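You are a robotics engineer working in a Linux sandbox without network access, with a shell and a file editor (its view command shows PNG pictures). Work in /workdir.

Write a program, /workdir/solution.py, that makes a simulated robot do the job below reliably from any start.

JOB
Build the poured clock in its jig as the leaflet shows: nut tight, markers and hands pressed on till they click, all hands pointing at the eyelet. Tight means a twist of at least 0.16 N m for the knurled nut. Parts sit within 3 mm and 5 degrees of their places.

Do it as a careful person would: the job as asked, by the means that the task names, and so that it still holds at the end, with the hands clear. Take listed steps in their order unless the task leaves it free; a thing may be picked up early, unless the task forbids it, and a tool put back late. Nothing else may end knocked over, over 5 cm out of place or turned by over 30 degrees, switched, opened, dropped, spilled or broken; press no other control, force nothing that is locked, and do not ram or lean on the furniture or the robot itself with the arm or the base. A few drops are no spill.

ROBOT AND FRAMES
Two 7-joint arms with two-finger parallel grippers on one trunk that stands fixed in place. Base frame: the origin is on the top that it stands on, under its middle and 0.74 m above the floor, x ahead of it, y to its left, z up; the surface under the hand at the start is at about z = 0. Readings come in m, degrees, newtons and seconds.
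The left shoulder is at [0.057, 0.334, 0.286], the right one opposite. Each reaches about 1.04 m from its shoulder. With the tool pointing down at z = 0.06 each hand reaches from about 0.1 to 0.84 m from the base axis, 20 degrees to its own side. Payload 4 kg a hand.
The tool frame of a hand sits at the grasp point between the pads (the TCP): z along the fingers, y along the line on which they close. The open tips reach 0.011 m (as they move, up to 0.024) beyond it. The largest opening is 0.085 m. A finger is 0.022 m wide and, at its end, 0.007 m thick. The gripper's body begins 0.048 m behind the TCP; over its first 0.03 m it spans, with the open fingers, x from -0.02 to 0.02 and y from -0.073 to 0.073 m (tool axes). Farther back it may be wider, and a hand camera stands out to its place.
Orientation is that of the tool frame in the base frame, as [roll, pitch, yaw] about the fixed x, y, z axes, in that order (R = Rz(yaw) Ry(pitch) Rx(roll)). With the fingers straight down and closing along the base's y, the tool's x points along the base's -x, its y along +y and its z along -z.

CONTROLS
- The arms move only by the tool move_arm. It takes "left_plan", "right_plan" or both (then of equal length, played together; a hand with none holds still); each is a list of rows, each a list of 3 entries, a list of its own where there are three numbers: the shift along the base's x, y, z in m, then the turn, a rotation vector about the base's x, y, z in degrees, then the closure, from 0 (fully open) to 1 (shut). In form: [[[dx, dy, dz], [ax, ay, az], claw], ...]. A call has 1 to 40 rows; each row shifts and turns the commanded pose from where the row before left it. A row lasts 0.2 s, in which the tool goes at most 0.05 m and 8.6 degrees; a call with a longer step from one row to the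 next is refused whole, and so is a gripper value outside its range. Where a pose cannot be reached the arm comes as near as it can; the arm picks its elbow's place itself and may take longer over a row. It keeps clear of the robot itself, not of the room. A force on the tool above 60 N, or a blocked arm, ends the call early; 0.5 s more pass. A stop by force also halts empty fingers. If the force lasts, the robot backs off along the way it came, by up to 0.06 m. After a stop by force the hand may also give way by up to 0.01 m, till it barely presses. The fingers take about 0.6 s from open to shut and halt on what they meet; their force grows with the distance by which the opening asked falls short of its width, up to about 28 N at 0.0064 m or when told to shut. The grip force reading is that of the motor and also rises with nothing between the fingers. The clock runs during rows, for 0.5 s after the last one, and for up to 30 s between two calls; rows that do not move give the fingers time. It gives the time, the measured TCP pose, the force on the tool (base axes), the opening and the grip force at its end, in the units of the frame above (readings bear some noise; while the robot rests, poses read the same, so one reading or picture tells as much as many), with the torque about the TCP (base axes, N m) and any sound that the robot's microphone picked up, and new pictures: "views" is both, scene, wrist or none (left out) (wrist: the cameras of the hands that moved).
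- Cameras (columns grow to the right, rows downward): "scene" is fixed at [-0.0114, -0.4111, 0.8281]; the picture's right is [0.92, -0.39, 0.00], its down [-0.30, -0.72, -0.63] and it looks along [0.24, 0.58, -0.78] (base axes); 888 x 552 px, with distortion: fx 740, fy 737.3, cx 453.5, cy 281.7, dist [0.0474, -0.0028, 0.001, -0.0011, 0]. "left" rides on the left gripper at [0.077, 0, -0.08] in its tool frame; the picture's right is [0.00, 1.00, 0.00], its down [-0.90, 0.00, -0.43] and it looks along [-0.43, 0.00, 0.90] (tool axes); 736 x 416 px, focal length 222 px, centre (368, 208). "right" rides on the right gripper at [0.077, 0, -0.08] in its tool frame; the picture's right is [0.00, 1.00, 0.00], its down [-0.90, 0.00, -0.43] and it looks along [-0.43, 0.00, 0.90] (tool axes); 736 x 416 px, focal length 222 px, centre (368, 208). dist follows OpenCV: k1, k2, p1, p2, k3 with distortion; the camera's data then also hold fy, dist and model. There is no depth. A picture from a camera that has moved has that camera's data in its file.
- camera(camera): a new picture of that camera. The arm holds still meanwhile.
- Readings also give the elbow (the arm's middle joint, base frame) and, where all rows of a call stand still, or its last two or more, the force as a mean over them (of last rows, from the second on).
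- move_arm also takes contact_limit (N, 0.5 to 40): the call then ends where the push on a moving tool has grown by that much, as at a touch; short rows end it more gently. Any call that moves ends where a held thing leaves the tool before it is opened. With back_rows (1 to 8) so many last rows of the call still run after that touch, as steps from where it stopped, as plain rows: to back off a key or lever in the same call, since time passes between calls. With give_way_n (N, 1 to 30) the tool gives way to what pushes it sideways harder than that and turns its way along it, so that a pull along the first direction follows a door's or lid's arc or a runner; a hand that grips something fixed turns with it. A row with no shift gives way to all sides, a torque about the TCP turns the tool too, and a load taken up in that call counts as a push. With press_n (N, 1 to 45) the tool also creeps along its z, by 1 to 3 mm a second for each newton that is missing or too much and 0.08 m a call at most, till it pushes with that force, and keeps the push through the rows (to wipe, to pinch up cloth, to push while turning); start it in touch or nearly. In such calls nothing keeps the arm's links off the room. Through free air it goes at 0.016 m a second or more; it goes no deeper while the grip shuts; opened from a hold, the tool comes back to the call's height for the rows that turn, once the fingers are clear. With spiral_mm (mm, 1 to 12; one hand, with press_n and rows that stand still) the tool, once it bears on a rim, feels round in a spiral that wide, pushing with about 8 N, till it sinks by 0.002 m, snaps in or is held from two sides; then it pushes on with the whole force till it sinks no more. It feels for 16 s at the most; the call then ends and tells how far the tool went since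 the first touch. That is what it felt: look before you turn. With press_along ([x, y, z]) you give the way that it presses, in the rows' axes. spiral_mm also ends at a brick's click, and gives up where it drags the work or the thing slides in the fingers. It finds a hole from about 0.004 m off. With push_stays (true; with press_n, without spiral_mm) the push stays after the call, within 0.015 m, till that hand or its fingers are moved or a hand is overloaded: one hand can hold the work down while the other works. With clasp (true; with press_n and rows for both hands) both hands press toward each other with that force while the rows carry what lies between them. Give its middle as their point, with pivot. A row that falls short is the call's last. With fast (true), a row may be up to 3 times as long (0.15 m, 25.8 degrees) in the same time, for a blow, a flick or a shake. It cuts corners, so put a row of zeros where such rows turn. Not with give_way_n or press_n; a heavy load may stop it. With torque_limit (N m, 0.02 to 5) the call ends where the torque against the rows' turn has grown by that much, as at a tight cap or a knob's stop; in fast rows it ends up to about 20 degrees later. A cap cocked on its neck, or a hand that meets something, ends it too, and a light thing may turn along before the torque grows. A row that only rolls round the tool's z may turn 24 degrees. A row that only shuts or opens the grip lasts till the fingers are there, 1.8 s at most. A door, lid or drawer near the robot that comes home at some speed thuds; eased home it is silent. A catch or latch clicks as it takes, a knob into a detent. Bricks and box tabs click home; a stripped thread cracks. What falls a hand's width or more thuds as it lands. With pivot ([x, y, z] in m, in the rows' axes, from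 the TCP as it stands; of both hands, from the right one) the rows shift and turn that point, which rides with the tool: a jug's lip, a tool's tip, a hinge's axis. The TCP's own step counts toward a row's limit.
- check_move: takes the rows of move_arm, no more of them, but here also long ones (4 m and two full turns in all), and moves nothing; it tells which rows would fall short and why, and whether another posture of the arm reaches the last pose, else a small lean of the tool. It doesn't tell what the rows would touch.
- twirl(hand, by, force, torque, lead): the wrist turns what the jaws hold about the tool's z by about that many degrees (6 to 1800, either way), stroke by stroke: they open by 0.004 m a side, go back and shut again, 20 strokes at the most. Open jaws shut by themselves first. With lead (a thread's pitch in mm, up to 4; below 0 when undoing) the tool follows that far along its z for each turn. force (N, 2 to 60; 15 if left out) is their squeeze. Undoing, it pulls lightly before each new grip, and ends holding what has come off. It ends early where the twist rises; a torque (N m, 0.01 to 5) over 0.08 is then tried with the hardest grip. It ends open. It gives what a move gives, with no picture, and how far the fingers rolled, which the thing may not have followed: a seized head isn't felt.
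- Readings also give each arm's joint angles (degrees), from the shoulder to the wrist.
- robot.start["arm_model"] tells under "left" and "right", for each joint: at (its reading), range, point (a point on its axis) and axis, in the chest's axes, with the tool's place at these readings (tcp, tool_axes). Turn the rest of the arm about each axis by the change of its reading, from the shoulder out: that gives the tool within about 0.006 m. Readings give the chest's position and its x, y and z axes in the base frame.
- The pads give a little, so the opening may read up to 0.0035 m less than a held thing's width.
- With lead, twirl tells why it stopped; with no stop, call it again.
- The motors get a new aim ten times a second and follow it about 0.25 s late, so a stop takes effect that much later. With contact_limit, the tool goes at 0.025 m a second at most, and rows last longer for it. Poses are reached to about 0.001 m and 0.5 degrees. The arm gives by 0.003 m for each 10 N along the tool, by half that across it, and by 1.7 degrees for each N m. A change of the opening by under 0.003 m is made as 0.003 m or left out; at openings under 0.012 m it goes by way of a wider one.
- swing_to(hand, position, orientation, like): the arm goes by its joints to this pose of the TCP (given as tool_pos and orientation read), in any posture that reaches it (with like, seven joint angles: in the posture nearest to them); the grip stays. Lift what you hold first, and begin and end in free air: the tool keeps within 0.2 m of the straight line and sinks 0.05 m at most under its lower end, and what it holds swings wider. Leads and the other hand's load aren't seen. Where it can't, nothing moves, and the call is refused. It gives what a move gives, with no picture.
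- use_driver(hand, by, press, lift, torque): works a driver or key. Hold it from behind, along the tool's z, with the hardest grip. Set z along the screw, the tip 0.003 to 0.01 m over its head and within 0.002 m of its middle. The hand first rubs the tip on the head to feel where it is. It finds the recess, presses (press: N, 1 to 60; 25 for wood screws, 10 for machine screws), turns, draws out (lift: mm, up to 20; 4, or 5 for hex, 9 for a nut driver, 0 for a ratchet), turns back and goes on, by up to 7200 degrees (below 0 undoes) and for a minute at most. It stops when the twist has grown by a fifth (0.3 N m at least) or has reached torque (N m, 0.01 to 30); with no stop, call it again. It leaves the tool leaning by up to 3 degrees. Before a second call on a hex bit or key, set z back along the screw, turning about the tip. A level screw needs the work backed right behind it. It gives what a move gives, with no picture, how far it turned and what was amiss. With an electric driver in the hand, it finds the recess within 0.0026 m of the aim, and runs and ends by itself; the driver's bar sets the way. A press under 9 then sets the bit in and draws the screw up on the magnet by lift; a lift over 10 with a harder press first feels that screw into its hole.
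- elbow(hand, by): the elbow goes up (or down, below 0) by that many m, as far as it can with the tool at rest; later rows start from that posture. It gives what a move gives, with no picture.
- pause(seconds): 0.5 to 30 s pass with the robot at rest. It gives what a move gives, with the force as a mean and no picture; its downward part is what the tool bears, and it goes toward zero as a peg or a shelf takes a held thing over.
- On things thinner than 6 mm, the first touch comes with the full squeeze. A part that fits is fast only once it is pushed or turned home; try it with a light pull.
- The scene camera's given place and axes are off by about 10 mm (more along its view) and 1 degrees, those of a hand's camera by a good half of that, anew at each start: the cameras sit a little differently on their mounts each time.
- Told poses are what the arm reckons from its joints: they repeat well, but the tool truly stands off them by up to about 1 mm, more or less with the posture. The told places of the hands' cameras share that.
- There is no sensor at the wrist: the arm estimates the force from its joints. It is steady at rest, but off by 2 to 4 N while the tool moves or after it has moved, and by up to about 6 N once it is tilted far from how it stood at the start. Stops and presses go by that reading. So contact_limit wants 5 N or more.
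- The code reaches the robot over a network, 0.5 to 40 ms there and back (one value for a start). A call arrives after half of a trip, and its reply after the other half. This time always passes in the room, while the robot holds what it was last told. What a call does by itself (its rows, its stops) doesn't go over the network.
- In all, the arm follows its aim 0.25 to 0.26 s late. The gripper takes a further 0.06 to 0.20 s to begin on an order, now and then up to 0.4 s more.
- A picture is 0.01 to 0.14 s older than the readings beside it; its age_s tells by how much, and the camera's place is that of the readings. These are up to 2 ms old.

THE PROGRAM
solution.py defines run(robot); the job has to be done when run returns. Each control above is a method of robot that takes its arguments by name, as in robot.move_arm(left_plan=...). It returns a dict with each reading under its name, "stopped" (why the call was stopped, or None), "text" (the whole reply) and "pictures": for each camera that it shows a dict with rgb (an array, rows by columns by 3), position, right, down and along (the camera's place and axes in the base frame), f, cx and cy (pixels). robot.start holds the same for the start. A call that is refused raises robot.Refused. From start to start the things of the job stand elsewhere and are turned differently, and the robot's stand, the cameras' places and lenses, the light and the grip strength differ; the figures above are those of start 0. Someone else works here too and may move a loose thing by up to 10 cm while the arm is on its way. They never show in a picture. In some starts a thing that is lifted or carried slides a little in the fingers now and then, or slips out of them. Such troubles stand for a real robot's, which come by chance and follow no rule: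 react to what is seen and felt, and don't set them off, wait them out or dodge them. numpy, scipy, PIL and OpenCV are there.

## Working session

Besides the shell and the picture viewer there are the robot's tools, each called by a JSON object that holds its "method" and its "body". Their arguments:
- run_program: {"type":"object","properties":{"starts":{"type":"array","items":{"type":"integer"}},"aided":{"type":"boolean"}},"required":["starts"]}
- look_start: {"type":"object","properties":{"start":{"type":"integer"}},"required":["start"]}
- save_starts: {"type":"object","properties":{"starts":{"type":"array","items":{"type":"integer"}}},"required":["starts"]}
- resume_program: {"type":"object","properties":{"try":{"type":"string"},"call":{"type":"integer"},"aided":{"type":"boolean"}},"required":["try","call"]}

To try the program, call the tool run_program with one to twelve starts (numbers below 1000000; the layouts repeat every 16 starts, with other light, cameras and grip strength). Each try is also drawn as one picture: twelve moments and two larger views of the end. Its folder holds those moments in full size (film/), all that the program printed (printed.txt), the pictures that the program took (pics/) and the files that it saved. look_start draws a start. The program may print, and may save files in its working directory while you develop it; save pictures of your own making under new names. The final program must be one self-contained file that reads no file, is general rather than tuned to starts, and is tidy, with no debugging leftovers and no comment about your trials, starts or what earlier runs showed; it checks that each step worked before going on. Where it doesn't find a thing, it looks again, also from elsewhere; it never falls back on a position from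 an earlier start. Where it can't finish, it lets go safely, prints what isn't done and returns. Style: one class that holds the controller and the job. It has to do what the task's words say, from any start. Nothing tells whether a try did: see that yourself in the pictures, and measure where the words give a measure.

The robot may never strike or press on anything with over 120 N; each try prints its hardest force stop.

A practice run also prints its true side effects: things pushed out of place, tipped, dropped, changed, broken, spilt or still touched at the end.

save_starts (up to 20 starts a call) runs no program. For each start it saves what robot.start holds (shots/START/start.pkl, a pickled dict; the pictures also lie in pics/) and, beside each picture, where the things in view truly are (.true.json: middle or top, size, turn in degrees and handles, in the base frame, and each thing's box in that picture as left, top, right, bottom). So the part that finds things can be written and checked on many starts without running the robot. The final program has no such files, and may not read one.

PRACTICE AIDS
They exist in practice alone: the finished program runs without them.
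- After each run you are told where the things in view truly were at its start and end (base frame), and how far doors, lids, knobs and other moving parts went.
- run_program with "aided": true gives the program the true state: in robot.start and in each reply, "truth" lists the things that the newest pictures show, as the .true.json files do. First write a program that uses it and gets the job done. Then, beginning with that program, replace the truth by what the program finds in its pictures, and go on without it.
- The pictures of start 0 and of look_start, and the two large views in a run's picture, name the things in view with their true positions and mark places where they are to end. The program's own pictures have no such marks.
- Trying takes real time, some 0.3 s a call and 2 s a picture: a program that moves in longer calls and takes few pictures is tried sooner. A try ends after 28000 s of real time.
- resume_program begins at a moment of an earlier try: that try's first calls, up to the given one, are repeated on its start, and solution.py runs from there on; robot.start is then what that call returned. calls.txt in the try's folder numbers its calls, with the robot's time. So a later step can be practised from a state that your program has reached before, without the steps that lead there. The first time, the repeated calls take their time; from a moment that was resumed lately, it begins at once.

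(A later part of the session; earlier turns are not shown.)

{"method": "run_program", "body": {"starts": [1010,1011,1012,1013,1014,1015,1016,1017,1018,1019]}}

```text
start 1010: the program ran to its end; ended at 906 s after 618 calls; force stops 0; side effects: none; picture: runs/052_start1010/film.png
truly, at the start (base frame, m): clock movement middle [0.474, 0.228, 0.027], turned 110.0 degrees; poured clock face middle [0.278, 0.18, 0.048], turned -108.0 degrees; rubber washer middle [0.447, -0.118, 0.018], turned -67.0 degrees; steel washer middle [0.468, -0.166, 0.017], turned -67.0 degrees; large hour marker middle [0.176, -0.075, 0.008], turned 35.0 degrees; small hour marker middle [0.309, -0.101, 0.008], turned -50.0 degrees; small hour marker middle [0.317, -0.182, 0.016], turned -12.0 degrees; large hour marker middle [0.12, -0.209, 0.008], turned -168.0 degrees; small hour marker middle [0.373, -0.104, 0.008], turned -59.0 degrees; small hour marker middle [0.161, -0.119, 0.008], turned 95.0 degrees; large hour marker middle [0.28, -0.219, 0.016], turned -90.0 degrees; small hour marker middle [0.374, -0.198, 0.008], turned 5.0 degrees; small hour marker middle [0.28, -0.143, 0.016], turned -90.0 degrees; large hour marker middle [0.362, -0.152, 0.008], turned -85.0 degrees; small hour marker middle [0.242, -0.219, 0.016], turned -90.0 degrees; small hour marker middle [0.28, -0.257, 0.016], turned -90.0 degrees
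truly, at the end (base frame, m): poured clock face middle [0.315, 0.001, 0.05], turned -91.0 degrees; steel washer middle [0.315, 0.001, 0.054], turned -68.0 degrees; large hour marker middle [0.313, -0.073, 0.055], turned 163.0 degrees; small hour marker middle [0.277, -0.062, 0.055], turned 41.0 degrees; small hour marker middle [0.25, -0.035, 0.055], turned -12.0 degrees; large hour marker middle [0.316, 0.075, 0.055], turned -167.0 degrees; small hour marker middle [0.378, -0.037, 0.055], turned -62.0 degrees; small hour marker middle [0.251, 0.039, 0.055], turned 96.0 degrees; large hour marker middle [0.241, 0.003, 0.055], turned -86.0 degrees; small hour marker middle [0.279, 0.066, 0.055], turned 6.0 degrees; small hour marker middle [0.351, -0.063, 0.055], turned -110.0 degrees; large hour marker middle [0.389, 0.0, 0.055], turned -85.0 degrees; small hour marker middle [0.353, 0.065, 0.055], turned -90.0 degrees; small hour marker middle [0.379, 0.037, 0.055], turned -90.0 degrees; knurled nut middle [0.315, 0.001, 0.058], turned -79.0 degrees; hour hand middle [0.336, 0.0, 0.068], turned -91.0 degrees
Trying again: the jig was not found.
Trying again: the fingers missed the large marker.
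The clock is built.

start 1011: the program ran to its end; ended at 851 s after 575 calls; force stops 0; side effects: none; picture: runs/052_start1011/film.png
truly, at the start (base frame, m): clock movement middle [0.445, 0.237, 0.027], turned -35.0 degrees; poured clock face middle [0.232, 0.176, 0.048], turned -63.0 degrees; rubber washer middle [0.468, -0.167, 0.018], turned -88.0 degrees; steel washer middle [0.469, -0.219, 0.017], turned -88.0 degrees; small hour marker middle [0.28, -0.231, 0.016], turned -90.0 degrees; small hour marker middle [0.473, -0.098, 0.008], turned 170.0 degrees; large hour marker middle [0.133, -0.296, 0.008], turned 93.0 degrees; small hour marker middle [0.375, -0.195, 0.008], turned -123.0 degrees; large hour marker middle [0.28, -0.269, 0.016], turned -90.0 degrees; small hour marker middle [0.277, -0.365, 0.006], turned 180.0 degrees; large hour marker middle [0.318, -0.231, 0.016], turned -90.0 degrees; small hour marker middle [0.242, -0.269, 0.016], turned -90.0 degrees; small hour marker middle [0.367, -0.277, 0.008], turned 87.0 degrees; knurled nut middle [0.471, -0.271, 0.02], turned -88.0 degrees; hour hand middle [0.451, 0.04, 0.017], turned -91.0 degrees; minute hand middle [0.459, -0.006, 0.017], turned -91.0 degrees
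truly, at the end (base frame, m): poured clock face middle [0.315, -0.05, 0.05], turned -89.0 degrees; steel washer middle [0.315, -0.05, 0.054], turned -87.0 degrees; large hour marker middle [0.389, -0.049, 0.055], turned 178.0 degrees; small hour marker middle [0.278, -0.115, 0.055], turned -68.0 degrees; small hour marker middle [0.352, -0.114, 0.055], turned 171.0 degrees; large hour marker middle [0.313, 0.024, 0.055], turned 75.0 degrees; small hour marker middle [0.379, -0.087, 0.055], turned -123.0 degrees; small hour marker middle [0.251, -0.088, 0.055], turned -130.0 degrees; large hour marker middle [0.241, -0.052, 0.055], turned -89.0 degrees; small hour marker middle [0.378, -0.013, 0.055], turned 114.0 degrees; small hour marker middle [0.25, -0.014, 0.055], turned -100.0 degrees; large hour marker middle [0.316, -0.124, 0.055], turned -89.0 degrees; small hour marker middle [0.277, 0.013, 0.055], turned -109.0 degrees; small hour marker middle [0.351, 0.014, 0.055], turned 89.0 degrees; knurled nut middle [0.315, -0.05, 0.058], turned -108.0 degrees; hour hand middle [0.336, -0.05, 0.068], turned -90.0 degrees
The clock is built.

start 1012: the program ran to its end; ended at 853 s after 569 calls; force stops 0; side effects: none; picture: runs/052_start1012/film.png
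truly, at the start (base frame, m): clock movement middle [0.362, 0.389, 0.027], turned -57.0 degrees; poured clock face middle [0.33, 0.231, 0.048], turned -84.0 degrees; rubber washer middle [0.475, -0.075, 0.018], turned -94.0 degrees; steel washer middle [0.471, -0.127, 0.017], turned -94.0 degrees; large hour marker middle [0.149, 0.032, 0.008], turned 49.0 degrees; small hour marker middle [0.323, -0.168, 0.016], turned -91.0 degrees; large hour marker middle [0.285, -0.205, 0.016], turned -10.0 degrees; small hour marker middle [0.325, -0.092, 0.016], turned -91.0 degrees; small hour marker middle [0.085, -0.049, 0.008], turned 19.0 degrees; large hour marker middle [0.135, -0.098, 0.008], turned 171.0 degrees; small hour marker middle [0.323, -0.206, 0.016], turned -91.0 degrees; small hour marker middle [0.283, -0.042, 0.008], turned -109.0 degrees; large hour marker middle [0.324, -0.13, 0.016], turned -91.0 degrees; small hour marker middle [0.182, -0.054, 0.008], turned 60.0 degrees; small hour marker middle [0.182, -0.165, 0.008], turned -128.0 degrees; knurled nut middle [0.468, -0.179, 0.02], turned -94.0 degrees
truly, at the end (base frame, m): poured clock face middle [0.315, 0.049, 0.05], turned -90.0 degrees; steel washer middle [0.315, 0.05, 0.054], turned -94.0 degrees; large hour marker middle [0.389, 0.05, 0.055], turned 69.0 degrees; small hour marker middle [0.251, 0.086, 0.055], turned -97.0 degrees; small hour marker middle [0.251, 0.012, 0.055], turned -94.0 degrees; large hour marker middle [0.315, 0.123, 0.055], turned -10.0 degrees; small hour marker middle [0.379, 0.013, 0.055], turned -71.0 degrees; small hour marker middle [0.278, 0.113, 0.055], turned 59.0 degrees; large hour marker middle [0.241, 0.049, 0.055], turned 174.0 degrees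; small hour marker middle [0.379, 0.087, 0.055], turned -111.0 degrees; small hour marker middle [0.352, -0.014, 0.055], turned -128.0 degrees; large hour marker middle [0.315, -0.025, 0.055], turned -91.0 degrees; small hour marker middle [0.278, -0.015, 0.055], turned 61.0 degrees; small hour marker middle [0.352, 0.114, 0.055], turned -28.0 degrees; knurled nut middle [0.315, 0.05, 0.058], turned -111.0 degrees; hour hand middle [0.336, 0.05, 0.068], turned -90.0 degrees
The clock is built.

start 1013: the program ran to its end; ended at 917 s after 618 calls; force stops 0; side effects: none; picture: runs/052_start1013/film.png
truly, at the start (base frame, m): clock movement middle [0.44, 0.138, 0.027], turned -103.0 degrees; poured clock face middle [0.197, 0.152, 0.048], turned -65.0 degrees; rubber washer middle [0.415, -0.185, 0.018], turned -75.0 degrees; steel washer middle [0.428, -0.235, 0.017], turned -75.0 degrees; large hour marker middle [0.242, -0.193, 0.016], turned -90.0 degrees; small hour marker middle [0.322, -0.143, 0.008], turned 12.0 degrees; small hour marker middle [0.318, -0.269, 0.016], turned -90.0 degrees; large hour marker middle [0.242, -0.307, 0.016], turned -90.0 degrees; small hour marker middle [0.275, -0.156, 0.008], turned 78.0 degrees; small hour marker middle [0.184, -0.037, 0.008], turned -37.0 degrees; large hour marker middle [0.355, -0.163, 0.008], turned 116.0 degrees; small hour marker middle [0.384, -0.299, 0.006], turned -93.0 degrees; large hour marker middle [0.318, -0.231, 0.016], turned -90.0 degrees; small hour marker middle [0.242, -0.269, 0.016], turned -90.0 degrees; small hour marker middle [0.28, -0.307, 0.016], turned -90.0 degrees; knurled nut middle [0.441, -0.286, 0.02], turned -75.0 degrees
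truly, at the end (base frame, m): poured clock face middle [0.316, -0.049, 0.05], turned -90.0 degrees; steel washer middle [0.315, -0.049, 0.054], turned -77.0 degrees; large hour marker middle [0.315, -0.123, 0.055], turned -90.0 degrees; small hour marker middle [0.278, -0.113, 0.055], turned 11.0 degrees; small hour marker middle [0.252, -0.012, 0.055], turned -69.0 degrees; large hour marker middle [0.316, 0.025, 0.055], turned -90.0 degrees; small hour marker middle [0.38, -0.086, 0.055], turned 78.0 degrees; small hour marker middle [0.352, -0.113, 0.055], turned -38.0 degrees; large hour marker middle [0.39, -0.05, 0.055], turned 152.0 degrees; small hour marker middle [0.353, 0.015, 0.055], turned 136.0 degrees; small hour marker middle [0.251, -0.086, 0.055], turned -27.0 degrees; large hour marker middle [0.242, -0.049, 0.055], turned -90.0 degrees; small hour marker middle [0.279, 0.015, 0.055], turned -90.0 degrees; small hour marker middle [0.38, -0.012, 0.055], turned -90.0 degrees; knurled nut middle [0.315, -0.05, 0.058], turned -120.0 degrees; hour hand middle [0.336, -0.049, 0.068], turned -90.0 degrees
Trying again: the second hand does not go on.
The clock is built.

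start 1014: the program ran to its end; ended at 1031 s after 668 calls; force stops 0; side effects: none; picture: runs/052_start1014/film.png
truly, at the start (base frame, m): clock movement middle [0.486, 0.124, 0.027], turned 28.0 degrees; poured clock face middle [0.241, 0.031, 0.048], turned -54.0 degrees; rubber washer middle [0.39, -0.347, 0.018], turned -57.0 degrees; steel washer middle [0.418, -0.39, 0.017], turned -57.0 degrees; large hour marker middle [0.158, -0.258, 0.008], turned 138.0 degrees; small hour marker middle [0.195, -0.365, 0.008], turned -88.0 degrees; small hour marker middle [0.318, -0.419, 0.016], turned -90.0 degrees; large hour marker middle [0.149, -0.487, 0.008], turned 38.0 degrees; small hour marker middle [0.242, -0.293, 0.008], turned 129.0 degrees; small hour marker middle [0.132, -0.425, 0.008], turned 172.0 degrees; large hour marker middle [0.139, -0.337, 0.008], turned -48.0 degrees; small hour marker middle [0.318, -0.457, 0.016], turned -90.0 degrees; small hour marker middle [0.198, -0.277, 0.008], turned 117.0 degrees; large hour marker middle [0.318, -0.381, 0.016], turned -90.0 degrees; small hour marker middle [0.242, -0.419, 0.016], turned -90.0 degrees; small hour marker middle [0.28, -0.457, 0.016], turned -90.0 degrees
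truly, at the end (base frame, m): clock movement middle [0.315, -0.2, 0.055], turned 0.0 degrees; poured clock face middle [0.315, -0.199, 0.05], turned -90.0 degrees; steel washer middle [0.315, -0.2, 0.054], turned -28.0 degrees; large hour marker middle [0.389, -0.2, 0.055], turned 78.0 degrees; small hour marker middle [0.277, -0.263, 0.055], turned -88.0 degrees; small hour marker middle [0.25, -0.236, 0.055], turned -91.0 degrees; large hour marker middle [0.315, -0.125, 0.055], turned 97.0 degrees; small hour marker middle [0.379, -0.237, 0.055], turned 129.0 degrees; small hour marker middle [0.379, -0.163, 0.055], turned 172.0 degrees; large hour marker middle [0.241, -0.199, 0.055], turned -68.0 degrees; small hour marker middle [0.278, -0.135, 0.055], turned -90.0 degrees; small hour marker middle [0.351, -0.263, 0.055], turned 117.0 degrees; large hour marker middle [0.314, -0.273, 0.055], turned -90.0 degrees; small hour marker middle [0.251, -0.162, 0.055], turned -91.0 degrees; small hour marker middle [0.352, -0.135, 0.055], turned -90.0 degrees; knurled nut middle [0.315, -0.2, 0.058], turned -40.0 degrees
The clock is built.

start 1015: the program ran to its end; ended at 1529 s after 930 calls; force stops 0; side effects: none; picture: runs/052_start1015/film.png
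truly, at the start (base frame, m): clock movement middle [0.506, 0.306, 0.027], turned -66.0 degrees; poured clock face middle [0.245, 0.224, 0.048], turned -86.0 degrees; rubber washer middle [0.454, -0.163, 0.018], turned -88.0 degrees; steel washer middle [0.456, -0.215, 0.017], turned -88.0 degrees; large hour marker middle [0.211, -0.131, 0.008], turned -90.0 degrees; small hour marker middle [0.164, -0.074, 0.008], turned -75.0 degrees; small hour marker middle [0.318, -0.219, 0.016], turned -90.0 degrees; large hour marker middle [0.242, -0.257, 0.016], turned -90.0 degrees; small hour marker middle [0.379, -0.093, 0.008], turned -173.0 degrees; small hour marker middle [0.242, -0.181, 0.016], turned -90.0 degrees; large hour marker middle [0.28, -0.219, 0.016], turned -90.0 degrees; small hour marker middle [0.318, -0.257, 0.016], turned -90.0 degrees; small hour marker middle [0.306, -0.095, 0.008], turned 7.0 degrees; large hour marker middle [0.35, -0.161, 0.008], turned 87.0 degrees; small hour marker middle [0.242, -0.219, 0.016], turned -90.0 degrees; knurled nut middle [0.458, -0.267, 0.02], turned -88.0 degrees
truly, at the end (base frame, m): poured clock face middle [0.315, 0.001, 0.05], turned -91.0 degrees; steel washer middle [0.315, 0.001, 0.054], turned -88.0 degrees; large hour marker middle [0.389, 0.0, 0.056], turned -13.0 degrees; small hour marker middle [0.353, 0.064, 0.056], turned -114.0 degrees; small hour marker middle [0.25, -0.035, 0.056], turned -91.0 degrees; large hour marker middle [0.316, 0.075, 0.056], turned -91.0 degrees; small hour marker middle [0.378, -0.037, 0.056], turned -173.0 degrees; small hour marker middle [0.277, -0.063, 0.056], turned -70.0 degrees; large hour marker middle [0.241, 0.002, 0.056], turned -90.0 degrees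; small hour marker middle [0.279, 0.066, 0.056], turned -91.0 degrees; small hour marker middle [0.351, -0.064, 0.056], turned 6.0 degrees; large hour marker middle [0.314, -0.073, 0.056], turned 131.0 degrees; small hour marker middle [0.251, 0.039, 0.056], turned -91.0 degrees; small hour marker middle [0.379, 0.037, 0.056], turned -57.0 degrees; knurled nut middle [0.314, 0.0, 0.06], turned 66.0 degrees; hour hand middle [0.335, 0.0, 0.068], turned -92.0 degrees
Trying again: the fingers did not get down beside the small marker.
The clock is built.

start 1016: the program ran to its end; ended at 1211 s after 751 calls; force stops 0; side effects: none; picture: runs/052_start1016/film.png
truly, at the start (base frame, m): clock movement middle [0.489, 0.139, 0.027], turned 41.0 degrees; poured clock face middle [0.301, 0.261, 0.048], turned -119.0 degrees; rubber washer middle [0.443, -0.119, 0.018], turned -70.0 degrees; steel washer middle [0.461, -0.168, 0.017], turned -70.0 degrees; small hour marker middle [0.323, -0.203, 0.016], turned -87.0 degrees; large hour marker middle [0.156, -0.332, 0.008], turned 148.0 degrees; small hour marker middle [0.32, -0.127, 0.016], turned -87.0 degrees; small hour marker middle [0.282, -0.166, 0.016], turned -93.0 degrees; small hour marker middle [0.375, -0.265, 0.008], turned -64.0 degrees; small hour marker middle [0.17, -0.074, 0.008], turned 70.0 degrees; large hour marker middle [0.368, -0.162, 0.008], turned 146.0 degrees; small hour marker middle [0.243, -0.305, 0.007], turned 156.0 degrees; knurled nut middle [0.479, -0.217, 0.02], turned -70.0 degrees; hour hand middle [0.451, 0.054, 0.017], turned -85.0 degrees; minute hand middle [0.463, 0.009, 0.017], turned -85.0 degrees; second hand middle [0.472, -0.036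, 0.018], turned -85.0 degrees
truly, at the end (base frame, m): poured clock face middle [0.315, -0.001, 0.05], turned -89.0 degrees; steel washer middle [0.316, -0.001, 0.054], turned -69.0 degrees; large hour marker middle [0.317, -0.075, 0.055], turned 79.0 degrees; small hour marker middle [0.251, 0.035, 0.055], turned -81.0 degrees; small hour marker middle [0.252, -0.039, 0.055], turned -66.0 degrees; large hour marker middle [0.314, 0.073, 0.055], turned 148.0 degrees; small hour marker middle [0.38, -0.037, 0.055], turned -86.0 degrees; small hour marker middle [0.28, -0.066, 0.055], turned -91.0 degrees; large hour marker middle [0.241, -0.003, 0.055], turned 144.0 degrees; small hour marker middle [0.277, 0.062, 0.055], turned -63.0 degrees; small hour marker middle [0.354, -0.064, 0.055], turned 71.0 degrees; large hour marker middle [0.389, 0.0, 0.055], turned -13.0 degrees; small hour marker middle [0.379, 0.037, 0.055], turned 94.0 degrees; small hour marker middle [0.351, 0.064, 0.055], turned -168.0 degrees; knurled nut middle [0.316, 0.0, 0.058], turned -82.0 degrees; hour hand middle [0.337, -0.001, 0.068], turned -91.0 degrees
Trying again: the right arm was stopped on its way.
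Trying again: the small marker does not click.
Trying again: the fingers missed the small marker.
The clock is built.

start 1017: the program ran to its end; ended at 830 s after 541 calls; force stops 0; side effects: none; picture: runs/052_start1017/film.png
truly, at the start (base frame, m): clock movement middle [0.444, 0.202, 0.027], turned -91.0 degrees; poured clock face middle [0.256, 0.246, 0.048], turned -121.0 degrees; rubber washer middle [0.429, -0.135, 0.018], turned -72.0 degrees; steel washer middle [0.444, -0.185, 0.017], turned -72.0 degrees; small hour marker middle [0.127, -0.063, 0.008], turned -80.0 degrees; small hour marker middle [0.318, -0.219, 0.016], turned -90.0 degrees; large hour marker middle [0.249, -0.305, 0.008], turned -113.0 degrees; small hour marker middle [0.263, -0.103, 0.008], turned 162.0 degrees; small hour marker middle [0.201, -0.142, 0.008], turned 5.0 degrees; large hour marker middle [0.147, -0.189, 0.008], turned -40.0 degrees; small hour marker middle [0.318, -0.257, 0.016], turned -90.0 degrees; small hour marker middle [0.17, -0.112, 0.008], turned 74.0 degrees; large hour marker middle [0.318, -0.181, 0.016], turned -90.0 degrees; small hour marker middle [0.242, -0.219, 0.016], turned -90.0 degrees; small hour marker middle [0.31, -0.289, 0.008], turned 26.0 degrees; knurled nut middle [0.46, -0.234, 0.02], turned -72.0 degrees
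truly, at the end (base frame, m): poured clock face middle [0.315, -0.001, 0.05], turned -89.0 degrees; steel washer middle [0.315, -0.001, 0.054], turned -73.0 degrees; large hour marker middle [0.316, -0.075, 0.055], turned -100.0 degrees; small hour marker middle [0.252, -0.039, 0.055], turned -80.0 degrees; small hour marker middle [0.251, 0.035, 0.055], turned -89.0 degrees; large hour marker middle [0.314, 0.073, 0.055], turned 103.0 degrees; small hour marker middle [0.38, -0.037, 0.055], turned 173.0 degrees; small hour marker middle [0.353, -0.065, 0.055], turned 25.0 degrees; large hour marker middle [0.241, -0.002, 0.055], turned -40.0 degrees; small hour marker middle [0.351, 0.064, 0.055], turned -70.0 degrees; small hour marker middle [0.279, -0.066, 0.055], turned 74.0 degrees; large hour marker middle [0.389, 0.0, 0.055], turned -89.0 degrees; small hour marker middle [0.277, 0.062, 0.055], turned -90.0 degrees; small hour marker middle [0.379, 0.037, 0.055], turned 27.0 degrees; knurled nut middle [0.316, 0.0, 0.058], turned -101.0 degrees; hour hand middle [0.336, 0.0, 0.068], turned -89.0 degrees
The clock is built.

start 1018: the program ran to its end; ended at 1125 s after 757 calls; force stops 0; side effects: none; picture: runs/052_start1018/film.png
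truly, at the start (base frame, m): clock movement middle [0.427, 0.268, 0.027], turned -77.0 degrees; poured clock face middle [0.265, 0.149, 0.048], turned -81.0 degrees; rubber washer middle [0.468, -0.209, 0.018], turned -85.0 degrees; steel washer middle [0.472, -0.261, 0.017], turned -85.0 degrees; large hour marker middle [0.189, -0.035, 0.008], turned 173.0 degrees; small hour marker middle [0.12, -0.066, 0.008], turned -121.0 degrees; small hour marker middle [0.407, -0.186, 0.008], turned 26.0 degrees; large hour marker middle [0.084, -0.208, 0.008], turned -130.0 degrees; small hour marker middle [0.439, -0.147, 0.008], turned -94.0 degrees; small hour marker middle [0.242, -0.231, 0.016], turned -90.0 degrees; large hour marker middle [0.143, -0.161, 0.008], turned -8.0 degrees; small hour marker middle [0.411, -0.303, 0.008], turned -106.0 degrees; small hour marker middle [0.316, -0.144, 0.008], turned 64.0 degrees; large hour marker middle [0.318, -0.231, 0.016], turned -90.0 degrees; small hour marker middle [0.078, -0.247, 0.008], turned 130.0 degrees; small hour marker middle [0.282, -0.368, 0.006], turned 0.0 degrees
truly, at the end (base frame, m): poured clock face middle [0.316, -0.051, 0.05], turned -89.0 degrees; large hour marker middle [0.39, -0.049, 0.055], turned 174.0 degrees; small hour marker middle [0.251, -0.015, 0.055], turned -121.0 degrees; small hour marker middle [0.354, -0.114, 0.055], turned 26.0 degrees; large hour marker middle [0.314, 0.023, 0.055], turned -70.0 degrees; small hour marker middle [0.28, -0.116, 0.055], turned -24.0 degrees; small hour marker middle [0.252, -0.089, 0.055], turned -89.0 degrees; large hour marker middle [0.242, -0.052, 0.055], turned -6.0 degrees; small hour marker middle [0.277, 0.012, 0.055],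 turned -105.0 degrees; small hour marker middle [0.38, -0.087, 0.055], turned 65.0 degrees; large hour marker middle [0.317, -0.125, 0.055], turned -89.0 degrees; small hour marker middle [0.351, 0.014, 0.055], turned 113.0 degrees; small hour marker middle [0.379, -0.013, 0.055], turned -62.0 degrees; knurled nut middle [0.315, -0.05, 0.058], turned -106.0 degrees; hour hand middle [0.336, -0.05, 0.068], turned -88.0 degrees; minute hand middle [0.345, -0.051, 0.074], turned -90.0 degrees
Trying again: the rubber washer does not go on.
Trying again: the small marker left the fingers.
The clock is built.

start 1019: the program ran to its end; ended at 952 s after 605 calls; force stops 0; side effects: none; picture: runs/052_start1019/film.png
truly, at the start (base frame, m): clock movement middle [0.442, 0.11, 0.027], turned -14.0 degrees; poured clock face middle [0.219, 0.139, 0.048], turned -67.0 degrees; rubber washer middle [0.412, -0.183, 0.018], turned -78.0 degrees; steel washer middle [0.423, -0.234, 0.017], turned -78.0 degrees; large hour marker middle [0.106, -0.035, 0.008], turned 104.0 degrees; small hour marker middle [0.178, -0.147, 0.008], turned -83.0 degrees; small hour marker middle [0.318, -0.269, 0.016], turned -90.0 degrees; large hour marker middle [0.137, -0.177, 0.008], turned 65.0 degrees; small hour marker middle [0.354, -0.163, 0.008], turned -128.0 degrees; small hour marker middle [0.26, -0.144, 0.008], turned 40.0 degrees; large hour marker middle [0.127, -0.256, 0.008], turned -7.0 degrees; small hour marker middle [0.318, -0.307, 0.016], turned -90.0 degrees; small hour marker middle [0.175, -0.113, 0.008], turned 144.0 degrees; large hour marker middle [0.318, -0.231, 0.016], turned -90.0 degrees; small hour marker middle [0.175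, -0.243, 0.006], turned -115.0 degrees; small hour marker middle [0.28, -0.307, 0.016], turned -90.0 degrees
truly, at the end (base frame, m): poured clock face middle [0.316, -0.05, 0.05], turned -89.0 degrees; steel washer middle [0.316, -0.05, 0.054], turned -78.0 degrees; large hour marker middle [0.316, -0.124, 0.055], turned 104.0 degrees; small hour marker middle [0.252, -0.088, 0.055], turned -82.0 degrees; small hour marker middle [0.251, -0.014, 0.055], turned -68.0 degrees; large hour marker middle [0.242, -0.051, 0.055], turned 66.0 degrees; small hour marker middle [0.38, -0.087, 0.055], turned -127.0 degrees; small hour marker middle [0.279, -0.115, 0.055], turned 100.0 degrees; large hour marker middle [0.315, 0.024, 0.055], turned -87.0 degrees; small hour marker middle [0.352, 0.014, 0.055], turned -89.0 degrees; small hour marker middle [0.353, -0.114, 0.055], turned 145.0 degrees; large hour marker middle [0.389, -0.049, 0.055], turned -70.0 degrees; small hour marker middle [0.278, 0.013, 0.055], turned 178.0 degrees; small hour marker middle [0.379, -0.013, 0.055], turned -109.0 degrees; knurled nut middle [0.315, -0.05, 0.058], turned -101.0 degrees; hour hand middle [0.336, -0.051, 0.068], turned -91.0 degrees
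The clock is built.
```

```bash
cd /workdir && ls runs | tail -15 && cat runs/052_start1015/printed.txt
```

```text
049_start1009
049_start92
049_start93
050_start1005
051_start1005
052_start1010
052_start1011
052_start1012
052_start1013
052_start1014
052_start1015
052_start1016
052_start1017
052_start1018
052_start1019
Trying again: the fingers did not get down beside the small marker.
The clock is built.
```

```bash
cd /workdir && ls runs/052_start1015 runs/052_start1015/film; ls runs/052_start1015/pics | wc -l; grep -n -i "twirl" runs/052_start1015/calls.txt | cut -c1-260
```

```text
runs/052_start1015:
calls.txt
film
film.png
pics
printed.txt
solution.py

runs/052_start1015/film:
00_0s.png
01_38s.png
02_92s.png
03_160s.png
04_228s.png
05_358s.png
06_491s.png
07_755s.png
08_888s.png
09_1058s.png
10_1351s.png
11_1529s.png
392
```

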